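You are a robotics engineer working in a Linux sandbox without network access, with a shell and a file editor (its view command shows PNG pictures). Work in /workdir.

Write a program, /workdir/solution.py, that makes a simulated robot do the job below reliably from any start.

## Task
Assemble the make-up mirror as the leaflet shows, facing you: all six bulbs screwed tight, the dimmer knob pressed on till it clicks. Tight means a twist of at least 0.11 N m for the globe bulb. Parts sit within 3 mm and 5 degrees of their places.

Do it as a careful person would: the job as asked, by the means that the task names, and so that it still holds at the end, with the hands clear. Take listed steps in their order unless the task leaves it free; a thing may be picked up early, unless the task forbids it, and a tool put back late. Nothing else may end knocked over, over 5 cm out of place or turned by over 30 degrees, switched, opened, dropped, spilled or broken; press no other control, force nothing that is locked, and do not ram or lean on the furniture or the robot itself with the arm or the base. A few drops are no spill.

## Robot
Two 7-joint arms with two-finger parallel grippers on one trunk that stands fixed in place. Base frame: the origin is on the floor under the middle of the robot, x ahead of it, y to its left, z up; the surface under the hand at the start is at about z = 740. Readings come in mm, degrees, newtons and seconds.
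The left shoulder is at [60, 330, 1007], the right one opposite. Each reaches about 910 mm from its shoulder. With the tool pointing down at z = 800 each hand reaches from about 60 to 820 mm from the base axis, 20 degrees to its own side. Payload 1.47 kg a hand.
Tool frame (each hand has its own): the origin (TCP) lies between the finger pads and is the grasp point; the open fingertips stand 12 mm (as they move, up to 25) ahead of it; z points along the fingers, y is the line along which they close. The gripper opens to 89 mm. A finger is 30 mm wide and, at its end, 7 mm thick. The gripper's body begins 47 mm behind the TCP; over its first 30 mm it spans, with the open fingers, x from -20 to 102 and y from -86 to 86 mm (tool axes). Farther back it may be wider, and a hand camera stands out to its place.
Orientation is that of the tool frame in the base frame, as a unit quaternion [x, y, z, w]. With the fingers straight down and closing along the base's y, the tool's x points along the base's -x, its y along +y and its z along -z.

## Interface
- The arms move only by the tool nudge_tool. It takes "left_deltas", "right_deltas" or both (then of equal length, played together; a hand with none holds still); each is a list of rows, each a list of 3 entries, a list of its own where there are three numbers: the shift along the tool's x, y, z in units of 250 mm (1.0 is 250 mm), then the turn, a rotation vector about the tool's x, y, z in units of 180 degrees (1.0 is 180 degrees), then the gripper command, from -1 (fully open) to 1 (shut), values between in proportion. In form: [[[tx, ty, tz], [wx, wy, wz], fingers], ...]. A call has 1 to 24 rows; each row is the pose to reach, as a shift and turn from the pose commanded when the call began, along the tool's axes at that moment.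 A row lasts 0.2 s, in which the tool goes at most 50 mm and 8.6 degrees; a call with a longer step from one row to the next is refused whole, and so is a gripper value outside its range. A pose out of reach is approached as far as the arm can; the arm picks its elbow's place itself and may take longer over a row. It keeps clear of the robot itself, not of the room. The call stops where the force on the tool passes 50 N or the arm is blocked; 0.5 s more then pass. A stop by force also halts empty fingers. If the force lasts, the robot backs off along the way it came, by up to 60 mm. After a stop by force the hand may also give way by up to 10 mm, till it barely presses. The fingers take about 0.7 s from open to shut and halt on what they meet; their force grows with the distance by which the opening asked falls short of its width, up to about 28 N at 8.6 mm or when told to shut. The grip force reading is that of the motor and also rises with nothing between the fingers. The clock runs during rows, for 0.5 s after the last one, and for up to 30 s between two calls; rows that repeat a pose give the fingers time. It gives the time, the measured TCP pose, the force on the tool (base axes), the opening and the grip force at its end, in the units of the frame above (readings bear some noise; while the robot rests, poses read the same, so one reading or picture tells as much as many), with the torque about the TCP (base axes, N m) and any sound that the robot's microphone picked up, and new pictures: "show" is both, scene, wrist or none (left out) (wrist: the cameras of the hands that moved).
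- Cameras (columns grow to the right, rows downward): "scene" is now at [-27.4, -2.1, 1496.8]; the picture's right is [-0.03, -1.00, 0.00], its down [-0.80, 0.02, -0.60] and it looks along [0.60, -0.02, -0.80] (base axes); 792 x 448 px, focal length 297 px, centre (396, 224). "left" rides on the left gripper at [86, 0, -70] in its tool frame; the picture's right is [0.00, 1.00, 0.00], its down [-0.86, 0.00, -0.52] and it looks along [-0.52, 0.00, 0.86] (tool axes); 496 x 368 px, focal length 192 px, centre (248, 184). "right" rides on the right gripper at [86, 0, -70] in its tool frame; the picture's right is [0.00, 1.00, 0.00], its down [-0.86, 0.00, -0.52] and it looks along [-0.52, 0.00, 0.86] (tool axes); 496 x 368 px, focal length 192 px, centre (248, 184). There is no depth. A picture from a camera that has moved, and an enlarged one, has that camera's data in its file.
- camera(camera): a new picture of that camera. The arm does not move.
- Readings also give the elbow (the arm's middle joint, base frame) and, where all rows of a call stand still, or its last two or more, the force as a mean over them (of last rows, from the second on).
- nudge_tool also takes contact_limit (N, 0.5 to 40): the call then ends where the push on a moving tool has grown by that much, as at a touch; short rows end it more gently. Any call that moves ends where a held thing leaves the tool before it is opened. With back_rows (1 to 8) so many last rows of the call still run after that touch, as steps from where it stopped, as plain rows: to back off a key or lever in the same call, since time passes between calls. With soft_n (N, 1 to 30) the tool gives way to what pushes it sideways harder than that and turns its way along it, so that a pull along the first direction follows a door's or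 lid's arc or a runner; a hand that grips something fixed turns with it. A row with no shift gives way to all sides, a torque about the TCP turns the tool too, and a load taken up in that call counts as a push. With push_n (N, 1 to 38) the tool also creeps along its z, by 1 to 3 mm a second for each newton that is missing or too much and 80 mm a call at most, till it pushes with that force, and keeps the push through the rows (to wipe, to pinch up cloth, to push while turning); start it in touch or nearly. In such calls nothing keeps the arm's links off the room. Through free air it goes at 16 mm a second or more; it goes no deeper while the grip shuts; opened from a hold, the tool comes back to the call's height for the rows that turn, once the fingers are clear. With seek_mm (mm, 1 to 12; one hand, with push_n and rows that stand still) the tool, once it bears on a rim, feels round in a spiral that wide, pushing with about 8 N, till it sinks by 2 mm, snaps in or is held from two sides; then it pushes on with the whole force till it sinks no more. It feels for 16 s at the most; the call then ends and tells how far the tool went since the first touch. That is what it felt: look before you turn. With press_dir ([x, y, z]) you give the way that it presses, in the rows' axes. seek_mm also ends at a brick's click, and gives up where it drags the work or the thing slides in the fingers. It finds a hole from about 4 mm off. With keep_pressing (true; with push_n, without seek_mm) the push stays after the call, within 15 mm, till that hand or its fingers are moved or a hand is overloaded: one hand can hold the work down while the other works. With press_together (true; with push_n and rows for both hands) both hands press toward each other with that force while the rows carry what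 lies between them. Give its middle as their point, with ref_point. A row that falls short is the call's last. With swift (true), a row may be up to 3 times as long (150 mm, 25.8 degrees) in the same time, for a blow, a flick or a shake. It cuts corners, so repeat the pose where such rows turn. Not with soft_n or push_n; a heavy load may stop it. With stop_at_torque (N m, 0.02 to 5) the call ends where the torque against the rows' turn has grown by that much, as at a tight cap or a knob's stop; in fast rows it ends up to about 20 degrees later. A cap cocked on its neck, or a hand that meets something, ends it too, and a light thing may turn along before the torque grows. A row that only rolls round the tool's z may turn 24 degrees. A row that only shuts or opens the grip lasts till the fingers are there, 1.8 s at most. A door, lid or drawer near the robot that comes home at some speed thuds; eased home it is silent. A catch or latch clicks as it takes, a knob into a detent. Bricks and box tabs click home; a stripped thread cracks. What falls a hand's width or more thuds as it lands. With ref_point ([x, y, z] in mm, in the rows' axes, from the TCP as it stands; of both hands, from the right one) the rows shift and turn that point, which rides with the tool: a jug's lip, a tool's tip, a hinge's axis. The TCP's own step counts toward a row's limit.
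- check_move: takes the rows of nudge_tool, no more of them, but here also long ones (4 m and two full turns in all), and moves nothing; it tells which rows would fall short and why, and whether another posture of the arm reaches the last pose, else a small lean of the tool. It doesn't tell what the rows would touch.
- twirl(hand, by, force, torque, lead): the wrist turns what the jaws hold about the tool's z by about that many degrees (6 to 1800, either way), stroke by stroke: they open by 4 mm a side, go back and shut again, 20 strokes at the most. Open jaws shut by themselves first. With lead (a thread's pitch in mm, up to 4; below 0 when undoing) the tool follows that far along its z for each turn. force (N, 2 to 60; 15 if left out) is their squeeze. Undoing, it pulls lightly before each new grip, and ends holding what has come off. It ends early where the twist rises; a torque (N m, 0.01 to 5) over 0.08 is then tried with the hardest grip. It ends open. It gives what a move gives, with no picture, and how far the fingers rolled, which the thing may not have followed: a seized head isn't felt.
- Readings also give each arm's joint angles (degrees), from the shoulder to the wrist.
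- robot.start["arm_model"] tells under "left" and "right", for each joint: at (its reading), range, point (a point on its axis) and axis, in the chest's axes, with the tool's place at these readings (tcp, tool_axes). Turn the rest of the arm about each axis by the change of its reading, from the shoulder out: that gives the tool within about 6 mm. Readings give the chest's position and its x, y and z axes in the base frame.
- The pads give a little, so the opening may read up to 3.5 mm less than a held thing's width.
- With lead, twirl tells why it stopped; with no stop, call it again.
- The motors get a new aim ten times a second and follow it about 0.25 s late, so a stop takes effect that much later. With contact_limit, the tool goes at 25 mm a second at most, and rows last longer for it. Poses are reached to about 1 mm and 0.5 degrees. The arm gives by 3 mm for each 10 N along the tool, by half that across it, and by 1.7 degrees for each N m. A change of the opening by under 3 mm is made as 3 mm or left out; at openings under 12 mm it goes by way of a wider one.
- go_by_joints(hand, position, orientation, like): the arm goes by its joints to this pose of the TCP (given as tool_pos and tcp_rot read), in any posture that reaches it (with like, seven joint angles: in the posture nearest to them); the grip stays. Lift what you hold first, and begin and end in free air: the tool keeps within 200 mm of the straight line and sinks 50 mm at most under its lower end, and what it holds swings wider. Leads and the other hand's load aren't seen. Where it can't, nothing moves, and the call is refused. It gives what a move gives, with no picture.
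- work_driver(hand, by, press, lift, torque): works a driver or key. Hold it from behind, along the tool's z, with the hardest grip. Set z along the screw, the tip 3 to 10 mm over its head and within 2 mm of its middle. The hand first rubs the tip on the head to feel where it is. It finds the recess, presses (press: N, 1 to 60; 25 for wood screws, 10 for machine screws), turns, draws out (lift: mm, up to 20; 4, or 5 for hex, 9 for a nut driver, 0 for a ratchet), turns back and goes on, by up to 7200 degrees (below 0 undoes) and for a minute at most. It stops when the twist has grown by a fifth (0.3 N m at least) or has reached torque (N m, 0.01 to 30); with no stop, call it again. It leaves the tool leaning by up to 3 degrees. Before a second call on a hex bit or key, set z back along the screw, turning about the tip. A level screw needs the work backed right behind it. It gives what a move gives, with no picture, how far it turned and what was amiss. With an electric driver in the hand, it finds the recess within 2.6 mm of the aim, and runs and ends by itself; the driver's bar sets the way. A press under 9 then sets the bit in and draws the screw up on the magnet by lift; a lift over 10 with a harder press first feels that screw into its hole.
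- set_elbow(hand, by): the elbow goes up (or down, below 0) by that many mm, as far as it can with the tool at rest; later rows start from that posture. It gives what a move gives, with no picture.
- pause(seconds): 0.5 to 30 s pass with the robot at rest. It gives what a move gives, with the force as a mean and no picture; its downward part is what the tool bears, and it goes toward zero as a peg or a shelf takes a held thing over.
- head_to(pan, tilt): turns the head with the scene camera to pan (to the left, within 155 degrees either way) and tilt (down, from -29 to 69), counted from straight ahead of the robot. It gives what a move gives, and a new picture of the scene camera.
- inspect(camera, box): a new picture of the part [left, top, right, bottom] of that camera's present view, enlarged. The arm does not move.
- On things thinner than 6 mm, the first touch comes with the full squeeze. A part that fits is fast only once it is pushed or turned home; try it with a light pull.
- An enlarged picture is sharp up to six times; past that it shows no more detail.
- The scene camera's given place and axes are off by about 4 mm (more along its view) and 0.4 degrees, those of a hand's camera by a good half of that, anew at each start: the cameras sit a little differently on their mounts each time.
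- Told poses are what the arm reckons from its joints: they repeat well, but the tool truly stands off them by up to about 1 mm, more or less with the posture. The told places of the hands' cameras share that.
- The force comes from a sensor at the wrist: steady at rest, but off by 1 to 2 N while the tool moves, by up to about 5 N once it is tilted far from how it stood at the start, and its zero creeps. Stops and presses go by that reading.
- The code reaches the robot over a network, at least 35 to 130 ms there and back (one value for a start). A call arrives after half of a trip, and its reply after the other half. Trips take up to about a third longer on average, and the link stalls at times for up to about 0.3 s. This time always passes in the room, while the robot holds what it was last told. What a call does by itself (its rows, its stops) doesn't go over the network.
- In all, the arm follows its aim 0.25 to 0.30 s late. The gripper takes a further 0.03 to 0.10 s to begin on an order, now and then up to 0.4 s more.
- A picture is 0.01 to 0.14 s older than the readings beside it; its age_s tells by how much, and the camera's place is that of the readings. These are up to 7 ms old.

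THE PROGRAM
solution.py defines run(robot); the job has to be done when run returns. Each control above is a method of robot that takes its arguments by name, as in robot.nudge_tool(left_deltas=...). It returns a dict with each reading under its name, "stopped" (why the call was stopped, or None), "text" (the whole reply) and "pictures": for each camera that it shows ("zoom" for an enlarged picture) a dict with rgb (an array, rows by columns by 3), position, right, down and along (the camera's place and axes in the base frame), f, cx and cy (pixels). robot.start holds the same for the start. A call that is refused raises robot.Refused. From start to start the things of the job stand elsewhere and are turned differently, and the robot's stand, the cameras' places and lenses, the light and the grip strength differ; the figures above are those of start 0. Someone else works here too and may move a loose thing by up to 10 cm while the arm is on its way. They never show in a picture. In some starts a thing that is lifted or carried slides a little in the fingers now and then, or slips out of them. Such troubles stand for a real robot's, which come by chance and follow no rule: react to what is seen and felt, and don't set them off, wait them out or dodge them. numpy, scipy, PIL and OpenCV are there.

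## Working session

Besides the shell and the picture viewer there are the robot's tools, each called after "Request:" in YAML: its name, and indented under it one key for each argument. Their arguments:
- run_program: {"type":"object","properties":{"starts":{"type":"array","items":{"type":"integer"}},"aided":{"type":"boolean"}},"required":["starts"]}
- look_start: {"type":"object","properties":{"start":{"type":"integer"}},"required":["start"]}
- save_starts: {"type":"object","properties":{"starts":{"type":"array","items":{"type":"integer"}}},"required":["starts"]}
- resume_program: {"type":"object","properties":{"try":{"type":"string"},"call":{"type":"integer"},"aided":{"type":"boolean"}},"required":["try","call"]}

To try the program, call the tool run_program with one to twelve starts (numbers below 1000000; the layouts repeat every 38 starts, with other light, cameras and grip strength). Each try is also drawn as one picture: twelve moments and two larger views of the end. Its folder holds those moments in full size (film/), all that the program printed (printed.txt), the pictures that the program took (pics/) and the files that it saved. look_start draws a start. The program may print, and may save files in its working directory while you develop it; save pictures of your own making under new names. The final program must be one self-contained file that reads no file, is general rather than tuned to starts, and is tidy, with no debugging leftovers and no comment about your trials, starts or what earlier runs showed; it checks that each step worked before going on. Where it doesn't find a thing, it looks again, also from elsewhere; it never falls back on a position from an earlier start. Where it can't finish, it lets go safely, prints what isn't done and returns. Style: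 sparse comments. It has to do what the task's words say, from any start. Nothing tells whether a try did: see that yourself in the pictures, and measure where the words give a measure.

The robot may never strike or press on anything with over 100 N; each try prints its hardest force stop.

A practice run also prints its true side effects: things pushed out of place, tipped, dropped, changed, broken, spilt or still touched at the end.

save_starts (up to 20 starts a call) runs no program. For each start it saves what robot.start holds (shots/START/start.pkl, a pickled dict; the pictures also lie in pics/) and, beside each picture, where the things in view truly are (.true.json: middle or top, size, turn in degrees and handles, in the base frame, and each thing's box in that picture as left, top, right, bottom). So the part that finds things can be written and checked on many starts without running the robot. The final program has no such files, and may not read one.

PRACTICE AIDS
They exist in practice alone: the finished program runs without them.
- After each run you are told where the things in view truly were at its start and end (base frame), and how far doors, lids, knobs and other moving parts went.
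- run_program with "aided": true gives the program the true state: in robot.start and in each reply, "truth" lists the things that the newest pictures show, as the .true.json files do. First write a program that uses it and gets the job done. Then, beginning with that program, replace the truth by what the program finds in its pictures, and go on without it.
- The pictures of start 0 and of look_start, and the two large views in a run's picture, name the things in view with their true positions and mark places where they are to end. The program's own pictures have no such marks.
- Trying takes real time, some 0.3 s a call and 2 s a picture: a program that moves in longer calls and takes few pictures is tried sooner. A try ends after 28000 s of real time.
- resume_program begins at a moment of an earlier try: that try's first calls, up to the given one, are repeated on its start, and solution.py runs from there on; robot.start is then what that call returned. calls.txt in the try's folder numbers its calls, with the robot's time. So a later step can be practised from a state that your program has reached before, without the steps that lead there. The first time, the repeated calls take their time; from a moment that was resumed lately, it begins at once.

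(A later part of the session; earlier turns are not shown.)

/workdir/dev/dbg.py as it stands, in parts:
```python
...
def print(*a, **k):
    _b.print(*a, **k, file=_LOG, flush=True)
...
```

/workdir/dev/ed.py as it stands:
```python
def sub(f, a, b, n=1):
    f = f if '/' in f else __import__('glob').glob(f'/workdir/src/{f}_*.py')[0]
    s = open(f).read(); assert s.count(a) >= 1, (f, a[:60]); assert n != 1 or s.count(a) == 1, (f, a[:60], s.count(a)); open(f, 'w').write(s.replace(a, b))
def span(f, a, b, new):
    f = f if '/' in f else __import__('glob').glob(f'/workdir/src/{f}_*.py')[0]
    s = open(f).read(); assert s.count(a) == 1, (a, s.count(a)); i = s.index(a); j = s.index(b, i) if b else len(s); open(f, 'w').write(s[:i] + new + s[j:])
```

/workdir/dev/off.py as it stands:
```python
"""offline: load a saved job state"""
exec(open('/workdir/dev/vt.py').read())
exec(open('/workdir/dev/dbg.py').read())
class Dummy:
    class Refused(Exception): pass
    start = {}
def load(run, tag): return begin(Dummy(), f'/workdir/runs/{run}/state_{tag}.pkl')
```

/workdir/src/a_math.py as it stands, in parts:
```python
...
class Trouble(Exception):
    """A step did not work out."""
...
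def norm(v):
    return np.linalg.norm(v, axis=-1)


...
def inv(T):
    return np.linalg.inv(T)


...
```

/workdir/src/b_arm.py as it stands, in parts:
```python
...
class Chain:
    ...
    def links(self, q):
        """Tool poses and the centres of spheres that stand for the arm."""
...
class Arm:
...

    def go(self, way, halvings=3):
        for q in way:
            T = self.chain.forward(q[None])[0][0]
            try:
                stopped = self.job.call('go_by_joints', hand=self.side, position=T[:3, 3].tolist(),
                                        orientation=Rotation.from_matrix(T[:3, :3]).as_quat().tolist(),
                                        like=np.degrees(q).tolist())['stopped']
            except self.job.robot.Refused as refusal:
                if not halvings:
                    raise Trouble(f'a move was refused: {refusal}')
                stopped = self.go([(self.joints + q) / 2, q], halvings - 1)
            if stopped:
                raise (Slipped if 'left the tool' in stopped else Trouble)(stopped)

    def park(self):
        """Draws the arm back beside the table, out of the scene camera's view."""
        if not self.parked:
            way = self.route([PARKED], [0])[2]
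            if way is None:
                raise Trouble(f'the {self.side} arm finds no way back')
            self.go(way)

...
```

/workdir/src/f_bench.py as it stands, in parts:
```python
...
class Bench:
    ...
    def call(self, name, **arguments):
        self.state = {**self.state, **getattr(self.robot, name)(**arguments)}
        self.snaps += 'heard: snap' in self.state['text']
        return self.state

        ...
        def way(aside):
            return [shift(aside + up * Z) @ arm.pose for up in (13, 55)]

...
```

```bash
cd /workdir; grep -v "^>>" runs/033_start0/log.txt | sed -E 's/ F=\[.*op=[0-9.]+//' | cut -c1-150 | awk '/===/{c=0} {c++; if ($0 ~ /===|--|REFUSED|off=[0-9][0-9]/) print; else if ($0 ~ /off=/) printf "%s ", gensub(/.*(off=[0-9]+).*/,"\\1",1)}'
```

```text
off=1 off=1 off=1 === case [ 58.  32. -80.  84.  91.  67. -57.] [ 39.  83. -86.  48. 141. -26. -73.]
off=2 off=3 off=1 off=4 -- direct
#10 t=25.4 go_b R like=[39 83 -86 48 141 -26 -73] off=265 p=[829.5 -343.0 1156.5] q=[30 34 -31 85 -124 48 134] 
off=2 off=8 off=3 off=4 -- in 6
off=3 off=5 off=4 off=1 off=6 #20 t=42.2 go_b R like=[39 83 -86 48 141 -26 -73] off=15 p=[829.1 -343.2 1156.9] q=[40 81 -80 52 126 -26 -63] 
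-- back
off=4 === case [ 34.  30. -40.  76. -56.  38.  61.] [  50.   41.   -6.   85. -132.   94.  -43.]
off=1 off=2 off=1 off=1 -- direct
REFUSED go_by_joints [50 41 -6 85 -132 94 -43] it found no way there; nothing moved
off=0 #27 t=55.1 go_b R like=[0 0 0 100 0 60 0] off=13 p=[619.0 -329.2 1111.0] q=[13 0 -13 100 -0 60 0] 
off=1 off=3 -- in 6
off=0 off=0 off=0 off=1 off=1 off=1 -- back
off=1 === case [  42.   -9.  -40.  140. -136.   62.   94.] [  -6.   55.   58.   92. -144.  125.  -82.]
off=0 #38 t=73.0 go_b R like=[0 0 0 100 0 60 0] off=13 p=[618.6 -330.0 1111.0] q=[13 0 -13 100 -0 60 0] 
off=3 off=5 -- direct
#41 t=81.3 go_b R like=[-6 55 58 92 -144 125 -82] off=68 p=[704.9 -197.6 1086.0] q=[41 39 -10 88 -99 95 -66] 
off=1 off=8 off=4 off=4 -- in 6
#46 t=90.8 go_b R like=[30 2 -20 132 -137 72 65] off=10 p=[654.1 -367.0 1126.9] q=[40 2 -30 132 -137 72 65] 
off=1 off=1 off=2 off=5 off=6 -- back
off=6 === case [  0.  18.  55. 105. -64.  85.  44.] [ 40.  14.  -8. 124. -75. 127. 149.]
off=2 #54 t=106.5 go_b R like=[0 0 0 100 0 60 0] off=20 p=[618.6 -329.8 1110.9] q=[20 0 -20 100 -0 60 0] 
off=1 off=1 -- direct
#57 t=112.6 go_b R like=[40 14 -8 124 -75 127 149] off=35 p=[439.3 -364.1 1107.3] q=[8 15 27 124 -79 134 151] 
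off=3 #59 t=117.2 go_b R like=[0 0 0 100 0 60 0] off=11 p=[619.3 -330.2 1110.4] q=[-11 0 11 100 0 60 0] 
off=2 off=1 -- in 6
off=2 off=1 off=1 off=0 off=1 off=0 -- back
off=1 === case [  80.   53. -101.   88.   20.   79.   65.] [ 62.  49. -80.  87. -61.  58. -27.]
off=0 #70 t=133.2 go_b R like=[0 0 0 100 0 60 0] off=16 p=[619.1 -329.8 1110.6] q=[-16 0 16 100 0 60 0] 
off=2 off=1 -- direct
REFUSED go_by_joints [62 49 -80 87 -61 58 -27] it found no way there; nothing moved
off=2 off=6 off=2 off=1 -- in 6
off=2 off=1 off=1 off=1 off=4 off=1 -- back
off=1 
```

```bash
cd /workdir; cat > dev/w9.py <<'E'
import os, re, glob; os.environ['FAKE']='1'
exec(open('/workdir/dev/off.py').read())
from scipy.spatial.transform import Slerp
job = load('031_start5', 'c32'); arm = job.right
R = []
for f in sorted(glob.glob('/workdir/runs/032_*/log.txt')):
    for l in open(f):
        if l.startswith('LEG'):
            v = [np.array(x.split(), float) for x in re.findall(r'\[(.*?)\]', l)]; R.append(v)
def seg(p):
    d = p[-1] - p[0]; t = np.clip((p - p[0]) @ d / (d @ d), 0, 1); return norm(p - p[0] - t[:, None] * d).max()
def feats(a, b):
    s = np.linspace(0, 1, 40)[:, None]; P = np.radians(a + (b - a) * s); T, C = arm.chain.links(P)
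    p = T[:, :3, 3]; Rr = Rotation.from_matrix(T[:, :3, :3]); S = Slerp([0, 1], Rr[[0, -1]])(s[:, 0])
    cam = apply_all(T, (86, 0, -70)); tipz = apply_all(T, (0, 0, 25))
    z = T[:, :3, 2]; el = np.degrees(np.arcsin(z[:, 2]))
    return [seg(p), min(p[0, 2], p[-1, 2]) - p[:, 2].min(), p[:, 2].max() - max(p[0, 2], p[-1, 2]), np.degrees((Rr[0].inv() * Rr[-1]).magnitude()), np.degrees((S.inv() * Rr).magnitude()).max(),
            np.degrees((Rr[:-1].inv() * Rr[1:]).magnitude()).sum(), min(cam[0, 2], cam[-1, 2]) - cam[:, 2].min(), norm(np.diff(p, axis=0)).sum(), norm(p[-1] - p[0]), el[0], el[-1], el.max(), el.min(), p[:, 0].max(), p[:, 1].min(), p[:, 2].min(), C[..., 1].min(), C[..., 2].max()]
def apply_all(T, v): return T[:, :3, :3] @ np.array(v, float) + T[:, :3, 3]
names = 'seg sink rise rot slerp turn camsink len chord el0 el1 elmax elmin xmax ymin zmin Cymin Czmax'.split()
F = np.array([feats(v[0], v[1]) for v in R]); off = np.array([np.abs(v[2]).max() for v in R])
sing = np.array([min(abs(v[1][1]), abs(v[1][5])) < 14 for v in R])
bad = (off > 18) & ~sing
print(' ' * 4, ' '.join(f'{n:>7}' for n in names))
for p in (0, 2, 10, 50, 90, 98, 100): print(f'{p:4}', ' '.join(f'{x:7.0f}' for x in np.percentile(F[~bad], p, axis=0)))
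for i in np.flatnonzero(bad):
    print(' bad', ' '.join(f'{x:7.0f}' for x in F[i]), i)
    print('took', ' '.join(f'{x:7.0f}' for x in feats(R[i][0], R[i][1] + R[i][2] + 1e-3)))
E
python3 dev/w9.py | cut -c1-220
```

```text
         seg    sink    rise     rot   slerp    turn camsink     len   chord     el0     el1   elmax   elmin    xmax    ymin    zmin   Cymin   Czmax
   0       2       0       0      15       0      40       0      24      24     -84     -84     -72     -89     442    -477     934    -450    1236
   2       7       0       0      38       3      55       0      98      60     -78     -78     -57     -85     520    -466     958    -440    1267
  10      18       0       0      62       7      73       0     156     121     -64     -64     -42     -79     584    -430     975    -427    1309
  50      48       0       0     116      18     131       0     306     246     -32     -32     -23     -49     696    -284    1041    -383    1346
  90     112      18      45     169     177     230      16     446     403     -11     -11      -4     -27     817     -80    1116    -332    1388
  98     146      33     100     179     179     293      45     548     503      14       5      17     -15     878     -20    1195    -330    1485
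 100     169      36     133     180     180     378      81     643     610      46      46      46       7     904      37    1209    -330    1559
 bad      56       0      54     147      37     165       3     386     264       5      17      31       5     706    -443    1084    -404    1317 7
took      79       0      68     146      16     150       0     320     262       5      17      20       5     709    -443    1084    -404    1319
 bad      57      12       0     118      18     124       8     349     323     -40      19      19     -40     532    -364    1002    -330    1318 52
took      51       5       0     117      20     125       2     340     319     -40      19      19     -40     531    -360    1009    -376    1318
 bad      44       0       0     145      14     148       0     225     199     -51      13      13     -51     694    -430    1129    -330    1328 76
took      99      18       0     146       8     147      19     300     204     -51      14      14     -51     695    -457    1111    -330    1328
 bad     105       0      52      86       9      87       0     285     179     -28      15      15     -28     857    -342    1157    -354    1350 175
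took     179     100       0      85      69     182      69     535     174     -28      14      14     -70     830    -444    1046    -354    1350
 bad      51      30       0     153      24     160       4     458     439     -17      39      39     -17     805    -373    1141    -330    1303 182
took       0       0       0       1       0       1       0       9       9     -17     -16     -16     -17     808    -381    1194    -330    1303
```

```bash
cd /workdir; cat >> dev/w9.py <<'E'
print()
for i in np.flatnonzero(~bad & (F[:, 11] > 0)):
    print('good', ' '.join(f'{x:7.0f}' for x in F[i]), i, R[i][0], R[i][1])
E
python3 dev/w9.py | tail -n +19 | cut -c1-250
```

```text
good      86       0      27      35      35      90       0     371     196     -40     -11       2     -40     576    -445    1207    -420    1559 0 [ -7. -20.  -0.  89.  -0.  61.   0.] [ -24.  -30.   15.  128.  146.   -3. -123.]
good      58      10       0      76      29     101       0     340     305     -28       5       5     -39     610    -436     993    -405    1327 6 [-84. -23.  83. 145. -52. -47. -20.] [  45.   -9.  -42.  140. -136.   63.   94.]
good      46       3       0     171      15     174       0     207     129      17     -61      17     -61     706    -240    1073    -330    1401 8 [ 42.  40. -12.  89. -99.  94. -66.] [ 47.  18. -31.  72.  -6.  67.  27.]
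good      55       0       0     163     176     226      16     342     317     -32      17      17     -32     657    -209    1107    -392    1351 37 [ 76.   5. -62. 106.  60.  92. 109.] [  65.    6.  -72.  122.  129.   76. -124.]
good      51       0      18     132      29     145       0     214     170      18     -44      18     -44     676    -206    1092    -395    1329 38 [  60.    4.  -66.  122.  128.   75. -125.] [ 52.  47. -78.  73.  91. 101.  42.]
good      50      10       0     155      40     177      14     321     297      20     -32      20     -32     548    -365    1105    -376    1372 53 [-22.  25.  61. 123. -86. 148. 154.] [-15.   3.  64.  95. -61.  85. -32.]
good      42       1       0     112      14     116       0     391     379     -32       2       2     -32     564    -475    1201    -361    1372 54 [-15.   3.  64.  95. -61.  85. -32.] [-24.   1.  40. 108. -85. 112.  63.]
good      48       0       0     174     175     194       0     401     386       2     -22       2     -22     533    -475    1020    -361    1353 55 [-25.   1.  41. 108. -85. 112.  64.] [ 10. -12.  37. 138. -70.  67. -97.]
good      50       0       0     117      22     126       0     396     378     -21       7       7     -21     559    -352    1017    -333    1318 63 [ 37.  19. -15. 104. -54.  97. -29.] [  69.   -1.   -5.  132. -107.   82.   75.]
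good      28       0       0     176      21     181      47     271     263       7      46      46       7     517    -239    1115    -333    1318 64 [  60.   -1.    3.  132. -107.   82.   75.] [  42.   -0.   -3.  141. -125.  122.  -83.]
good      34       0       0     140      13     143      53     241     223      46     -17      46     -17     501    -248    1113    -361    1335 65 [  44.    0.   -6.  141. -125.  122.  -83.] [ 24. -23.  38. 135. -64.  72.  22.]
good     124      35       0     120       6     121      81     428     314      12     -71      12     -84     696    -439    1009    -353    1316 77 [ 41.  28. -38.  86. -89.  80. -21.] [  7.  25.   1.  75.  17.  71. -38.]
good      45       3       4     163      20     166       0     325     298     -53      12      12     -54     771    -303    1087    -366    1357 157 [ 16.  22. -15.  84.  -4.  39.  60.] [ -43.  -14.   79.  121. -110.   59.   14.]
good     134       0       0     120     180     248       0     499     245      11       4      11     -66     728     -98    1041    -406    1345 158 [ -42.  -13.   80.  121. -110.   60.   13.] [-21.  55.  63.  86.  99.  27. -23.]
good      33       3       0      51      14      60       0     253     237       5     -11       5     -19     730    -139    1042    -431    1282 159 [-21.  54.  62.  86. 100.  28. -23.] [-40.  40.  92. 103.  56. -43.  20.]
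good     147       0     133     123     175     241       0     347      90     -11     -15      11     -15     716    -207    1194    -431    1353 160 [-41.  38.  91. 104.  56. -41.  22.] [-66. -10.  59. 114. -76. -24. -51.]
good      37       0       0     116      16     122       0     322     310      15     -30      15     -30     831    -342     972    -342    1311 176 [  30.   34.  -30.   85. -124.   48.  133.] [  21.   11.   -8.  115. -137.    8.   30.]
good     152       0       0     105      43     142       0     447     278     -68       0       0     -70     739    -242    1055    -362    1364 211 [ -42.  -21.   51.  120.   36.   62. -107.] [ 70.  26. -49.  90. -97.  34.  98.]
good      54       0       3      67      19      79       0     216     173       0     -61       0     -61     730    -181    1139    -350    1366 212 [ 68.  25. -46.  90. -98.  35.  98.] [ 56.   1. -36.  98. -16.  56. -15.]
```

```bash
cd /workdir; python3 - <<'E'
exec(open('dev/ed.py').read())
span('b', "    def go(self, way, halvings=3):", "    def park(self):", '''    def go(self, way):
        """Goes by the joints through these postures, in short legs: on long ones the arm may choose another way."""
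        for goal in way:
            legs = 1 + int(np.degrees(np.abs(goal - self.joints).max()) / 40)
            for q in np.linspace(self.joints, goal, legs + 1)[1:]:
                T, centres = self.chain.links(q)
                stopped = self.job.call('go_by_joints', hand=self.side, position=T[:3, 3].tolist(),
                                        orientation=Rotation.from_matrix(T[:3, :3]).as_quat().tolist(),
                                        like=np.degrees(q).tolist())['stopped']
                if stopped:
                    raise (Slipped if 'left the tool' in stopped else Trouble)(stopped)
                if norm(self.chain.links(self.joints)[1] - centres).max() > 45:
                    raise Trouble('the arm took another posture')

''')
E
sed -n '/def go(self/,/def travel/p' src/b_arm.py | tail -14; cat src/c_picture.py
```

```text
                if stopped:
                    raise (Slipped if 'left the tool' in stopped else Trouble)(stopped)
                if norm(self.chain.links(self.joints)[1] - centres).max() > 45:
                    raise Trouble('the arm took another posture')

    def park(self):
        """Draws the arm back beside the table, out of the scene camera's view."""
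        if not self.parked:
            way = self.route([PARKED], [0])[2]
            if way is None:
                raise Trouble(f'the {self.side} arm finds no way back')
            self.go(way)

    def travel(self, *poses, **options):


# ---------------------------------------------------------------- pictures

# Weights on a picture's layers (light, red over blue, magenta over green) that tell a thing from its ground.
ANY, GOLD, PINK, WOOD = (0, 0, 0), (0, .6, -.5), (0, 0, 1), (0, 1, 0)
PALE, DARK, SHADE = (1, -.5, 0), (-.5, -1, 0), (-1, 0, 0)
LAYERS = np.float32([[1 / 3, 1, 1], [1 / 3, 0, -2], [1 / 3, -1, 1]])


def camera_pose(shot):
    return pose(shot['position'], np.array([shot['right'], shot['down'], shot['along']]).T)


class Picture:
    def __init__(self, shot, camera):
        self.camera, self.told = camera, camera_pose(shot)
        self.f, self.middle = shot['f'], np.array([shot['cx'], shot['cy']]) - .5
        self.colours = cv2.GaussianBlur(shot['rgb'].astype('f4'), (0, 0), .8) + 12
        self.layers = np.log(self.colours) @ LAYERS

    @property
    def pose(self):
        return self.told @ twist(self.camera.mount)

    def project(self, points, view=None):
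        v = apply(inv(self.pose) if view is None else view, points)
        return self.middle + self.f * v[..., :2] / np.maximum(v[..., 2:], 1)

    def shows(self, pixels, border=3):
        return ((pixels > border) & (pixels < np.array(self.layers.shape[1::-1]) - 1 - border)).all(-1)

    def at(self, pixels, plain=False):
        grid = np.ascontiguousarray(pixels, 'f4').reshape(len(pixels), -1, 2)
        values = cv2.remap(self.colours if plain else self.layers, grid, None, cv2.INTER_LINEAR, borderMode=cv2.BORDER_REPLICATE)
        return values.reshape(*pixels.shape[:-1], 3)

    def edges_near(self, pixels, normals, kinds, window):
        """How far along each normal the best edge of its kind lies, and its strength."""
        s = np.arange(-window - 1.5, window + 1.6, .5)
        strips = sum(self.at(pixels[:, None] + normals[:, None] * s[:, None] + d * normals[:, None, ::-1] * [1, -1], True)
                     for d in (-1.5, 0, 1.5))
        strips = strips / strips.mean(1, keepdims=True) @ LAYERS
        strength, s = contrast(strips[:, :-4] - strips[:, 4:], kinds), s[2:-2]
        i = (np.tanh(strength / .6) * np.exp(-.5 * (s / window) ** 2))[:, 1:-1].argmax(1) + 1
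        n = np.arange(len(i))
        for _ in range(2):
            i = np.clip(i + np.sign(strength[n, i + 1] - strength[n, i - 1]).astype(int) *
                        (strength[n, i] < np.maximum(strength[n, i - 1], strength[n, i + 1])), 1, len(s) - 2)
        a, b, c = strength[n, i - 1], strength[n, i], strength[n, i + 1]
        return s[i] + .25 * np.clip((a - c) / np.minimum(a - 2 * b + c, -1e-6), -2, 2), b

    def scale(self, point):
        """Pixels to the mm at this point."""
        return self.f / max(apply(inv(self.pose), point)[2], 20)

    def on_plane(self, pixel, point, normal=Z):
        T = self.pose
        ray = T[:3, :3] @ np.r_[(pixel - self.middle) / self.f, 1]
        return T[:3, 3] + ray * ((point - T[:3, 3]) @ normal) / (ray @ normal)

    def from_above(self, centre, reach, cell):
        """The points of a level grid, what the picture shows there, and which of them it shows."""
        s = np.arange(-reach, reach + 1, cell)
        points = np.asarray(centre) + np.dstack([*np.meshgrid(s, s, indexing='ij'), np.zeros((len(s), len(s)))])
        pixels = self.project(points)
        return points, self.at(pixels), self.shows(pixels)

    def trace(self, edges, T):
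        """Where a thing's edges fall: those in view, their pixels and their outward normals."""
        view = inv(self.pose) @ T
        u, along, out = (self.project(edges[:, :3] + .1 * d, view) for d in (0, edges[:, 3:6], edges[:, 6:9]))
        normals = unit((along - u)[:, ::-1] * [1, -1])
        normals *= np.sign(((out - u) * normals).sum(1))[:, None]
        ok = self.shows(u)
        return edges[ok], u[ok], normals[ok]

    def eye(self, T):
        return apply(inv(T), self.pose[:3, 3])


class Camera:
    """A camera, with the correction found for how it sits on its mount."""

    def __init__(self, job, name, carrier):
        self.job, self.name, self.carrier = job, name, carrier
        self.lens = job.state['pictures'][name]
        self.size = np.array(self.lens['rgb'].shape[1::-1])
        self.offset = inv(carrier()) @ camera_pose(self.lens)
        self.mount = np.zeros(6)

    def pixels(self, points):
        v = apply(inv(self.carrier() @ self.offset), points)
        return [self.lens['cx'], self.lens['cy']] + self.lens['f'] * v[..., :2] / np.maximum(v[..., 2:], 20)

    def zoom(self, middle, half):
        middle = np.clip(middle, half, self.size - half)
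        box = [int(round(b)) for b in np.r_[middle - half, middle + half]]
        return self.job.call('inspect', camera=self.name, box=box)['pictures']['zoom']

    def look(self, points, margin):
        """A picture enlarged to show these points and so many mm round them."""
        u = self.pixels(np.reshape(points, (-1, 1, 3)) + margin * np.vstack([np.eye(3), -np.eye(3)])).reshape(-1, 2)
        u = np.clip(u, 0, self.size)
        part = np.clip((np.ptp(u, axis=0) / self.size).max(), 1 / 6, 1)
        return Picture(self.zoom((u.min(0) + u.max(0)) / 2, self.size * part / 2), self)

    def overview(self, points):
        """One sharp picture of these points, put together from four enlarged ones."""
        u = np.clip(self.pixels(points), 0, self.size)
        low, span = u.min(0), np.ptp(u, axis=0)
        half = self.size * min((span / self.size).max() / 4 + .005, .5)
        shots = [self.zoom(low + span * corner, half) for corner in ([.25, .25], [.75, .25], [.25, .75], [.75, .75])]
        f = shots[0]['f']
        k = f / self.lens['f']
        middle = ([self.lens['cx'], self.lens['cy']] - low) * k
        canvas = np.zeros((*(span[::-1] * k).astype(int), 3), np.uint8)
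        for shot in shots:
            s = f / shot['f']
            place = np.c_[s * np.eye(2), middle - .5 - s * (np.array([shot['cx'], shot['cy']]) - .5)]
            cv2.warpAffine(np.ascontiguousarray(shot['rgb'], np.uint8), place, canvas.shape[1::-1], canvas,
                           borderMode=cv2.BORDER_TRANSPARENT)
        return Picture({**shots[0], 'rgb': canvas, 'cx': middle[0], 'cy': middle[1]}, self)


# Edges are rows of: point, direction along the edge, direction out of the thing, layer weights.

def edge_rows(points, along, out, kind):
    points = np.asarray(points, float)
    return np.hstack([points, *(np.broadcast_to(v, points.shape) for v in (along, out, kind))])


def spokes(n):
    a = np.arange(n) * 2 * np.pi / n
    return np.c_[np.cos(a), np.sin(a), np.zeros(n)]


def line(a, b, out, kind, n=6):
    a, b = np.array(a, float), np.array(b, float)
    return edge_rows(a + (b - a) * np.linspace(.1, .9, n)[:, None], unit(b - a), out, kind)


def ring(centre, radius, kind, n=24, sense=1):
    out = spokes(n)
    return edge_rows(centre + radius * out, np.cross(Z, out), sense * out, kind)


def oblong(centre, half, kind, n=6, sense=1):
    return np.vstack([line(centre + (out + side) * (*half, 0), centre + (out - side) * (*half, 0), sense * out, kind, n)
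                      for out, side in ((X, Y), (-X, Y), (Y, X), (-Y, X))])


def drum(eye, centre, radius, height, kind, n=24):
    """The outline of an upright cylinder whose top has this centre."""
    top, foot = ring(centre, radius, kind, n), ring(centre - height * Z, radius, kind, n)
    facing = ((eye - top[:, :3]) * top[:, 6:9]).sum(1) > 0
    rows = [top[~facing], foot[facing]]
    off = (eye - centre) * [1, 1, 0]
    if norm(off) > 3 * radius and norm(off) * height > .3 * radius * abs(eye[2] - centre[2]):
        cos = radius / norm(off)
        for s in (1, -1):
            out = unit(off) * cos + s * np.cross(Z, unit(off)) * np.sqrt(1 - cos ** 2)
            rows.append(line(centre + radius * out, centre + radius * out - height * Z, out, kind, 3))
    return np.vstack(rows)


def block(eye, centre, half, kind, n=6, rounding=0):
    """The outline of a box."""
    centre, half, rows = np.array(centre, float), np.array(half, float), []
    for a, b, c in ((X, Y, Z), (Y, Z, X), (Z, X, Y)):
        for u, v in ((a, b), (a, -b), (-a, b), (-a, -b)):
            middle = centre + (u + v) * (half - rounding)
            if ((eye - middle) @ u > 0) != ((eye - middle) @ v > 0):
                out = unit(np.cross(c, eye - middle))
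                out *= np.sign(out @ (u + v))
                middle += rounding * out
                rows.append(line(middle - c * half, middle + c * half, out, kind, max(2, int(n * (c @ half) / half.max()))))
    return np.vstack(rows)


def hoop(eye, centre, radius, thickness, kind, n=24):
    """Both outlines of a ring of round section."""
    rows = []
    for sense in (1, -1):
        e = ring(centre, radius, kind, n)
        out = unit(np.cross(e[:, 3:6], eye - e[:, :3]))
        out *= sense * np.sign((out * e[:, 6:9]).sum(1))[:, None]
        rows.append(edge_rows(e[:, :3] + thickness * out, e[:, 3:6], out, kind))
    return np.vstack(rows)


def ball(eye, radius, kind, n=32):
    view = pointing((0, 0, 0), eye, np.cross(eye, (.3, .5, .1)))
    sink = radius ** 2 / norm(eye)
    out = apply(view, spokes(n))
    return edge_rows(sink * unit(eye) + np.sqrt(radius ** 2 - sink ** 2) * out, np.cross(unit(eye), out), out, kind)


def contrast(difference, kinds):
    """How much a step in the layers, from outside to inside, looks like each edge."""
    kinds = kinds.reshape(len(kinds), *[1] * (difference.ndim - 2), 3).astype('f4')
    return np.where(kinds.any(-1), (difference * kinds).sum(-1), norm(difference * np.float32([1, .7, .5])))


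def match(picture, outline, poses, reach, cell=2):
    """The best of these poses, each tried shifted in its own plane: (score from 0 to 1, pose)."""
    best = (-1, poses[0])
    k = picture.scale(poses[0][:3, 3])
    s = np.arange(-(reach // cell), reach // cell + 1) * cell * k
    shifts = np.dstack(np.meshgrid(s, s)).reshape(-1, 2).astype('f4')
    for T in poses:
        every = outline(picture.eye(T))
        edges, u, normals = picture.trace(every, T)
        if len(edges) < max(6, .4 * len(every)):
            continue
        inner, outer = (picture.at((u + d * normals).astype('f4')[:, None] + shifts) for d in np.array([-1, 1]) * max(1.5, .8 * cell * k))
        scores = np.tanh(contrast(inner - outer, edges[:, 9:]) / .3).sum(0) / max(len(edges), .75 * len(every))
        if scores.max() > best[0]:
            best = (scores.max(), T, shifts[scores.argmax()])
    if len(best) == 2:
        return best
    score, T, moved = best
    return score, pose(picture.on_plane(picture.project(T[:3, 3]) + moved, T[:3, 3], T[:3, 2]), T[:3, :3])


def evidence(picture, outline, T):
    """How much more the picture speaks for a thing's edges than against them."""
    edges, u, normals = picture.trace(outline(picture.eye(T)), T)
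    if not len(edges):
        return 0
    step = normals * max(1.5, picture.scale(T[:3, 3]))
    return (np.tanh(contrast(picture.at(u - step) - picture.at(u + step), edges[:, 9:]) / .25) - .4).sum()


def fit(pictures, outline, T, spread, slack=3., mount=None):
    """Refines a pose till the outline lies on the pictures' edges: (share of it that does, pose).

    spread holds the pose's doubt along and about its own axes; mount, if given, that of the camera's mount."""
    camera, share = pictures[0].camera, 0
    doubt = np.r_[spread, np.zeros(6) if mount is None else mount]
    free, values, first = np.flatnonzero(doubt), np.zeros(12), camera.mount
    for narrowing in (1, .8, .6, .4, .25, .15, 0, 0):
        now, rows, hits = T @ twist(values[:6]), [np.c_[np.diag(1 / doubt[free]), -values[free] / doubt[free]]], []
        for picture in pictures:
            edges, u, normals = picture.trace(outline(picture.eye(now)), now)
            if len(edges) < 6:
                continue
            k = picture.scale(now[:3, 3])
            close = max(1.2, .35 * k)
            window = max(2 * close, slack * narrowing * k)
            miss, strength = picture.edges_near(u, normals, edges[:, 9:], window)
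            weight = np.clip(strength / .15 - .3, 0, 1) / (1 + (2.5 * miss / window) ** 2) / close
            hits.append((np.abs(miss) < close) & (strength > .06))
            slopes = []
            for step in np.eye(12)[free] * .05:
                lens = picture.told @ twist(picture.camera.mount + step[6:] * (picture.camera is camera))
                view = inv(lens) @ T @ twist(values[:6] + step[:6])
                slopes.append(((picture.project(edges[:, :3], view) - u) * normals).sum(1) / .05)
            rows.append(np.column_stack(slopes + [miss]) * weight[:, None])
        if not hits:
            break
        rows = np.vstack(rows)
        values[free] += np.linalg.lstsq(rows[:, :-1], rows[:, -1], rcond=None)[0]
        camera.mount, share = first + values[6:], np.concatenate(hits).mean()
    return share, T @ twist(values[:6])


def blobs(picture, kind, radius, centre, reach, count):
    """Places on a level plane where the picture stands out from its surroundings."""
    cell = max(2, radius / 10)
    points, layers, seen = picture.from_above(centre, reach + 2 * radius, cell)
    value = layers @ np.float32(kind)
    value = cv2.GaussianBlur(value, (0, 0), .55 * radius / cell) - cv2.GaussianBlur(value, (0, 0), 1.3 * radius / cell)
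    size = int(radius / cell) | 1
    peaks = (value >= cv2.dilate(value, np.ones((size, size)))) & seen & (norm(points - centre) < reach) & (value > .02)
    return points[peaks][np.argsort(-value[peaks])][:count]
```

```bash
cd /workdir; cat src/d_parts.py src/e_find.py
```

```text
# ---------------------------------------------------------------- the parts

BOARD_TOP, HOLDER_TOP, FRAME_REST = TABLE + 8, TABLE + 21, TABLE + 41
TABLE_HALF, TABLE_DEPTH = 615, 820

# The frame's origin is the middle of its plate: x across, y up, z out of its face.
SOCKETS = np.array([(x, y, 25.) for y in (90, 0, -90) for x in (-74, 74)])
TONGUE_END = np.array([0, -182., 0])
# The foot's origin is under its middle: x to its right, y to its back.
SLOT, RING, SHAFT = np.array([0, 29, 54.]), np.array([-60, -18.2, 20]), np.array([66, -22, 20.])
SEATS = {'knob': shift(SHAFT + 19 * Z), 'dish': shift(RING + 26 * Z), 'frame': pose((0, 29, 204), np.array([X, Z, -Y]).T)}
# A board's origin is the middle of its floor; y points to the side with the holders.
HOLDERS = np.array([(x, 30, 13.) for x in (-75, -15, 45)])
# A bulb's origin is the centre of its globe; z points to its base.
GLOBE, BULB_TIP = 20., 41.

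SHAPES = {
    'bulb': [(shift(0, 0, 0), (0, 0, 0), GLOBE), (shift(0, 0, 19), (0, 0, 0), 10.5), (shift(0, 0, 31), (0, 0, 4), 7)],
    'knob': [(shift(0, 0, -9), (13, 9), 0)],
    'dish': [(shift(0, 0, -13), (28, 13), 0)],
    'foot': [(shift(0, 0, 10), (100, 57.5, 10), 0), (shift(SLOT - 17 * Z), (33, 17, 17), 0),
             (shift(RING + 2.5 * Z), (25, 2.5), 0), (shift(SHAFT + 7 * Z), (3, 7), 0)],
    'frame': [(shift(0, 0, 0), (98, 120, 9), 0), (shift(0, -151, 0), (23, 31, 9), 0)]
    + [(shift(s - 8 * Z), (11, 8), 0) for s in SOCKETS],
    'rest': [(shift(0, -35, -35), (95, 155, 6), 0)] + [(shift(0, y, -21), (88, 13, 12), 0) for y in (95, -92)],
    'board': [(shift(0, 0, -2.5), (110, 75, 5.5), 0)],
    'holder': [(shift(0, 0, -6.5), (13.7, 6.5), 0)],
    'leaflet': [(turn(Y, 20) @ shift(15, 0, 142), (15, 212, 142), 0), (shift(145, 0, 130), (55, 212, 135), 0)],
}


def socket_outline(eye, n=16):
    return drum(eye, np.zeros(3), 11.05, 13.7, GOLD, n)


def mouth_outline(eye):
    """A socket seen from close by."""
    near = unit(eye * [1, 1, 0])
    lip, floor = ring(-1.4 * Z, 7.4, GOLD, 24, -1), ring(-14.4 * Z, 7.4, GOLD, 24, -1)
    return np.vstack([drum(eye, -.4 * Z, 11.5, 13.6, GOLD, 32), ring(np.zeros(3), 8.7, ANY, 24),
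                      lip[lip[:, :3] @ near > 4], floor[floor[:, :3] @ near < -4]])


def collar_outline(out):
    """What is seen of a socket past a bulb whose globe stands so far out."""
    def outline(eye):
        rows = np.vstack([drum(eye, -.4 * Z, 11.5, 13.6, GOLD, 40), ring(np.zeros(3), 8.7, ANY, 32)])
        return rows[~behind_bulb(out * Z + rows[:, :3] * [1, 1, -1], out * Z + eye * [1, 1, -1], .8)]
    return outline


def frame_outline(eye, n=16):
    return np.vstack([socket_outline(eye - s, n) + np.r_[s, np.zeros(9)] for s in SOCKETS])


def foot_outline(eye):
    dots = [ring(SHAFT + 18.5 * heading(210 - 40 * k), .5 + .18 * k, SHADE, 4) for k in range(3, 7)]
    return np.vstack([oblong(SLOT, (32.8, 16.9), GOLD, 6), oblong(SLOT, (23.6, 9.7), SHADE, 5),
                      hoop(eye, RING + 2.8 * Z, 22.5, 2.3, GOLD, 16), block(eye, (0, 0, 10), (100, 57.5, 10), PALE, 12, 3)]
                     + dots * int(norm(eye) < 400))


def knob_outline(eye):
    rim = ring(-2.2 * Z, 13, np.add(GOLD, (.6, 0, 0)), 32)
    return np.vstack([rim] + [ring(np.zeros(3), 11.6, ANY, 16)] * int(norm(eye) < 400))


def chamfer_outline(eye):
    """The knob seen from close by, over any ground."""
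    rim = ring(-2.2 * Z, 13, ANY, 24)
    return np.vstack([rim[(rim[:, 6:9] + .6 * Z) @ unit(eye) > .2], ring(np.zeros(3), 11.6, ANY, 32)])


def dish_outline(eye):
    return np.vstack([drum(eye, np.zeros(3), 28, 16, PINK, 32), ring(np.zeros(3), 24.2, ANY, 16)])


def tongue_outline(eye):
    return np.vstack([line((23 * s, -182, 9), (23 * s, -122, 9), s * X, PALE, 8) for s in (1, -1)]
                     + [line((-23, -182, 9), (23, -182, 9), -Y, PALE, 6)])


def holder_outline(eye):
    return np.vstack([ring(np.zeros(3), 7.7, SHADE, 20), ring(np.zeros(3), 13.7, ANY, 20)])


def board_outline(eye):
    return block(eye, (0, 0, -2.5), (110, 75, 5.5), DARK, 14)


def table_outline(eye):
    return oblong(np.array([TABLE_DEPTH / 2, 0, 0]), (TABLE_DEPTH / 2, TABLE_HALF), WOOD, 30)


def leaflet_outline(eye):
    return np.vstack([line((0, -210, 0), (0, 210, 0), -X, PALE, 24)] +
                     [line((0, 210 * s, 0), (22, 210 * s, 60), s * Y, PALE, 5) for s in (1, -1)])


def globe_outline(eye):
    return ball(eye, GLOBE, PALE)


def limb_outline(eye):
    """A globe seen from close by, where its shaded parts may be darker than the ground."""
    return ball(eye, GLOBE, ANY, 48)


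def lamps_outline(eye):
    """The six globes of the finished frame, about the end of its tongue."""
    rows = [ball(eye - centre, GLOBE, ANY) + np.r_[centre, np.zeros(9)] for centre in SOCKETS - TONGUE_END + 27.5 * Z]
    return np.vstack([edges[edges[:, 8] > -.3] for edges in rows])


def behind_bulb(points, eye, margin):
    way = points[:, None] + unit(eye - points[:, None]) * np.arange(1, 60, 1.5)[:, None]
    body = np.interp(way[..., 2], [15, 16, 21, 26.4, 26.5, 39, 42, 43], [0, 12, 9.5, 9, 6.4, 6.4, 0, -1])
    return ((norm(way) < GLOBE + margin / 2) | (norm(way[..., :2]) < body + margin)).any(1)


def bulb_outline(eye):
    near = unit(eye * [1, 1, 0] + 1e-6)
    side, rows = np.cross(Z, near), []
    for r0, h0, r1, h1, kind, n in ((12, 16, 9.5, 21, PALE, 3), (9.5, 21, 9, 26.5, PALE, 4), (6.4, 27, 6.4, 38.5, ANY, 5)):
        cos = (r0 - (r0 - r1) / (h1 - h0) * (eye[2] - h0)) / (eye @ near)
        for out in [cos * near + s * np.sqrt(1 - cos ** 2) * side for s in (1, -1) if abs(cos) < .9]:
            rows.append(line(r0 * out + h0 * Z, r1 * out + h1 * Z, out, kind, n))
    rim, joint = ring(26.5 * Z, 9, PALE, 24), ring(26.5 * Z, 6.4, PALE, 16, -1)
    if eye[2] < 26.5:
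        rows.append(rim[rim[:, :3] @ near > 1])
    else:
        rows += [rim[rim[:, :3] @ near < -1], joint[joint[:, :3] @ near > 1]]
    dome = ball(eye - 35.6 * Z, 6.8, ANY, 20) + np.r_[35.6 * Z, np.zeros(9)]
    rows = np.vstack([ball(eye, GLOBE, PALE, 40), *rows, dome[dome[:, 2] > 38.5]])
    return rows[~behind_bulb(rows[:, :3], eye, -.3) & ((rows[:, 2] < 15.5) | (norm(rows[:, :3]) > GLOBE + .1))]


def held_outline(eye):
    """A bulb seen past its globe."""
    near, rows = unit(eye * [1, 1, 0]), []
    for radius, height, least, most in ((8.95, 26.5, .5, 2), (6.05, 39.45, .5, 2), (6.75, 38.2, -.1, .5)):
        rim = ring(height * Z, radius, ANY, 40)
        rows.append(rim[(rim[:, 6:9] @ near > least) & (rim[:, 6:9] @ near < most)])
    rows = np.vstack(rows)
    return np.vstack([limb_outline(eye), rows[~behind_bulb(rows[:, :3], eye, -2)]])


# ---------------------------------------------------------------- finding things

def best(found):
    return max(found, key=lambda f: f[0], default=(0, None))


def spun(point, yaws, anchor=(0, 0, 0)):
    return [shift(point) @ turn(Z, yaw) @ shift(np.negative(anchor)) for yaw in yaws]


def within(T, half, points):
    return (np.abs(apply(inv(T), points)[..., :2]) < half).all(-1)


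def level(point, z):
    return np.array([point[0], point[1], z])


def settle(picture, outline, T, yaw=2):
    """Refines the pose of something that stands level at a known height."""
    return fit([picture], outline, T, (5, 5, .3, .05, .05, yaw), 4)


def find_table(picture):
    """The middle of the table's front edge."""
    point = np.array([280, 0, TABLE])
    for way in (Y, X, Y):
        point = max((point + s * way for s in range(-260, 261, 3)), key=lambda p: evidence(picture, table_outline, shift(p)))
    return point


def find_cloth(picture, centre, reach):
    """Boxes round large pink heaps."""
    points, layers, seen = picture.from_above(level(centre, TABLE + 20), reach, 8)
    pink = layers @ np.float32(PINK)
    count, labels = cv2.connectedComponents(((pink > np.median(pink[seen]) + .45) & seen).astype('u1'))
    heaps = [points[labels == i] for i in range(1, count) if (labels == i).sum() > 130]
    return [(shift((h.min(0) + h.max(0)) / 2), (*np.ptp(h, axis=0)[:2] / 2, 50), 0) for h in heaps]


def find_frame(picture, centre, reach):
    spots = blobs(picture, GOLD, 9, level(centre, FRAME_REST + 19), reach + 120, 20)
    layout, guesses = SOCKETS * [1, 1, 0], []
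    for a in spots:
        for b in spots[np.abs(norm(spots - a) - 90) < 8]:
            yaw = np.degrees(np.arctan2(*(a - b)[1::-1])) - 90
            for socket in layout[:4]:
                T = spun(level(a, FRAME_REST), [yaw], socket)[0]
                misses = norm(apply(T, layout)[:, None, :2] - spots[:, :2]).min(1)
                guesses.append((np.exp(-(misses / 10) ** 2).sum(), T))
    score, T = best(match(picture, frame_outline, [T @ turn(Z, a) for a in (-2, 0, 2)], 8)
                    for _, T in sorted(guesses, key=lambda g: -g[0])[:6])
    if T is None:
        return score, T
    T = settle(picture, frame_outline, T)[1]
    return score, best((match(picture, tongue_outline, [F], 2)[0], F) for F in (T, T @ turn(Z, 180)))[1]


def find_foot(picture, centre, reach, free):
    spots = [p for p in blobs(picture, GOLD, 20, level(centre, TABLE + 42), reach + 30, 12) if free(p)][:4]
    score, T = best(match(picture, foot_outline, spun(p, range(0, 360, 10), SLOT - 12 * Z), 16, 4) for p in spots)
    if T is None:
        return score, T
    score, T = match(picture, foot_outline, [T @ turn(Z, a) for a in range(-8, 9, 2)], 8)
    return score, settle(picture, foot_outline, T)[1]


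def find_boards(picture, centre, reach, free):
    found = []
    for p in [p for p in blobs(picture, DARK, 60, level(centre, BOARD_TOP), reach, 12) if free(p)][:5]:
        score, T = match(picture, board_outline, spun(p, range(-90, 90, 6)), 60, 6)
        score, T = match(picture, board_outline, [T @ turn(Z, a) for a in range(-4, 5, 2)], 8)
        if score > .4:
            found.append((score, settle(picture, board_outline, T)[1]))
    return distinct(found, 140)[:2]


def holders_on(picture, board):
    """The three holders' mouths, whichever way round the board lies."""
    def score(places):
        return sum(match(picture, holder_outline, [shift(p)], 2, 1)[0] for p in places)
    return max((apply(board, HOLDERS * [a, b, 1]) for a in (1, -1) for b in (1, -1)), key=score)


def find_leaflet(picture, centre, reach):
    score, T = best(match(picture, leaflet_outline, spun(level(centre, TABLE) + (x, y, 0), range(-24, 25, 4)), 48, 8)
                    for x in range(0, reach, 100) for y in range(-reach, reach + 1, 100))
    return match(picture, leaflet_outline, [T @ turn(Z, a) for a in range(-4, 5)], 16)


def find_round(picture, outline, kind, radius, top, centre, reach, free):
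    spots = [p for p in blobs(picture, kind, radius, level(centre, top - 3), reach, 16) if free(p)][:6]
    cell = min(2, 3 / picture.scale(centre))
    return best(match(picture, outline, [shift(level(p, top))], .7 * radius, cell) for p in spots)


def find_globes(picture, centre, reach, free):
    spots = [p for p in blobs(picture, PALE, GLOBE, level(centre, TABLE + 27), reach, 60) if free(p)]
    eye = picture.pose[:3, 3]
    found = [match(picture, globe_outline, [shift(p + unit(eye - p) * d) for d in (0, -8, 10, 22)], 14) for p in spots]
    return distinct([f for f in found if f[0] > .4], 30)


def distinct(found, apart):
    kept = []
    for score, T in sorted(found, key=lambda f: -f[0]):
        if all(norm(T[:3, 3] - K[:3, 3]) > apart for _, K in kept):
            kept.append((score, T))
    return kept


def bulb_at(centre, axis):
    return pointing(centre, axis, np.cross(axis, (.1, .2, 1)))


def fit_globe(picture, centre):
    """Refines a globe's place: (share of its outline that fits, centre)."""
    view = pointing(centre, centre - picture.pose[:3, 3], X + .3 * Y)
    share, T = fit([picture], globe_outline, view, (4, 4, 15, 0, 0, 0), 3.5)
    return share, T[:3, 3]


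def bulb_axis(views, guess=None):
    """The way from globe to base that suits these (picture, globe centre) best: (score, axis)."""
    def score(axis):
        return sum(evidence(picture, bulb_outline, bulb_at(centre, axis)) for picture, centre in views)

    def around(axis, step, n):
        T = bulb_at(np.zeros(3), axis)
        return [(T @ twist((0, 0, 0, a * step, b * step, 0)))[:3, 2] for a in range(-n, n + 1) for b in range(-n, n + 1)]

    axes = around(guess, 8, 2) if guess is not None else [
        heading(a) * np.sin(t) - Z * np.cos(t) for t in np.radians([0, 18, 36, 54, 70, 85, 100, 115, 130, 150])
        for a in np.linspace(0, 360, int(1 + 40 * np.sin(t)), endpoint=False)]
    leads = sorted(axes, key=score)[-3:]
    return best((score(a), a) for lead in leads for a in around(lead, 3, 2))


def fit_bulb(picture, T, doubt=6):
    return fit([picture], bulb_outline, T, (2, 2, 2, doubt, doubt, 0), 2.5)


def fit_limb(picture, T, reach=12):
    """Finds a globe that lies close before the camera; its turn stays."""
    view = pointing(T[:3, 3], T[:3, 3] - picture.pose[:3, 3], picture.pose[:3, 0])
    axis = T[:3, 2] @ view[:3, :3]

    def outline(eye):
        rows = ball(eye, GLOBE, ANY, 64)
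        return rows[rows[:, 6:9] @ axis < .75]

    guesses = [view] + [match(picture, outline, [view @ shift(0, 0, d)], reach, .7)[1] for d in range(-reach, reach + 1, 3)]
    share, view = max((fit([picture], outline, guess, (2, 2, 4, 0, 0, 0), 1.2) for guess in guesses),
                      key=lambda f: f[0] - .012 * norm(f[1][:3, 3] - T[:3, 3]))
    return share, pose(view[:3, 3], T[:3, :3])


def fit_carried(picture, T):
    """Finds a bulb that is held from the side."""
    share, T = fit_limb(picture, T)
    return share, fit([picture], lambda eye: bulb_outline(eye) * (np.arange(12) < 9), T, (.2, .2, .2, 6, 6, 0), 2.5)[1]


def fit_held(picture, T):
    """Finds a bulb that is held end on."""
    T = fit_limb(picture, T)[1]
    leans = [T @ twist((0, 0, 0, a, b, 0)) for a in np.arange(-12, 13, 1.5) for b in np.arange(-12, 13, 1.5)]
    tips = distinct([(evidence(picture, held_outline, L), L @ shift(40 * Z)) for L in leans], 2.5)[:4]
    found = [fit([picture], held_outline, L, (1, 1, 1, 3, 3, 0), 1) for L in [T] + [tip @ shift(-40 * Z) for _, tip in tips]]
    return max(found, key=lambda f: f[0] - .004 * angle(f[1][:3, 2], T[:3, 2]))


def fit_collar(picture, B):
    """Finds the socket that a bulb points into: (share of it that fits, how far the globe stands out)."""
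    def collar(out):
        return B @ shift(0, 0, out) @ turn(X, 180)
    out = max(np.arange(25, 47, .5), key=lambda out: match(picture, collar_outline(out), [collar(out)], 1, .5)[0])
    M = match(picture, collar_outline(out), [collar(out)], 2, .5)[1]
    share, M = fit([picture], collar_outline(out), M, (1, 1, 2, 0, 0, 0), 1.2)
    return share, apply(inv(B), picture.on_plane(picture.project(M[:3, 3]), B[:3, 3], B[:3, 0]))[2]


def pointer_yaw(picture, T):
    """The knob's pose, turned so that its y runs along the dark pointer."""
    along, across = np.linspace(4.5, 10, 12), np.linspace(-2.2, 2.2, 23)
    T = min((T @ turn(Z, yaw) for yaw in range(0, 360, 3)),
            key=lambda K: picture.at(picture.project(apply(K, np.outer(along, Y))))[..., 0].sum())
    light = picture.at(picture.project(apply(T, along[:, None, None] * Y + across[:, None] * X)), True).sum(-1)
    dark = np.maximum(0, (light[:, [0, -1]].min(1) + light.min(1))[:, None] / 2 - light) + 1e-6
    slope = np.polyfit(along, dark @ across / dark.sum(1), 1)[0]
    return T @ turn(Z, -np.degrees(np.clip(slope, -.15, .15)))


def fit_foot(picture, T):
    return settle(picture, foot_outline, T)


def fit_dish(picture, T):
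    return fit([picture], dish_outline, T, (3, 3, 1.5, 3, 3, 0), 4)


def fit_knob(picture, T):
    guesses = T, match(picture, chamfer_outline, [T], 9, .6)[1]
    share, T = best(fit([picture], chamfer_outline, guess, (3, 3, 1, 1.5, 1.5, 0), 1.5) for guess in guesses)
    return share, pointer_yaw(picture, T)
```

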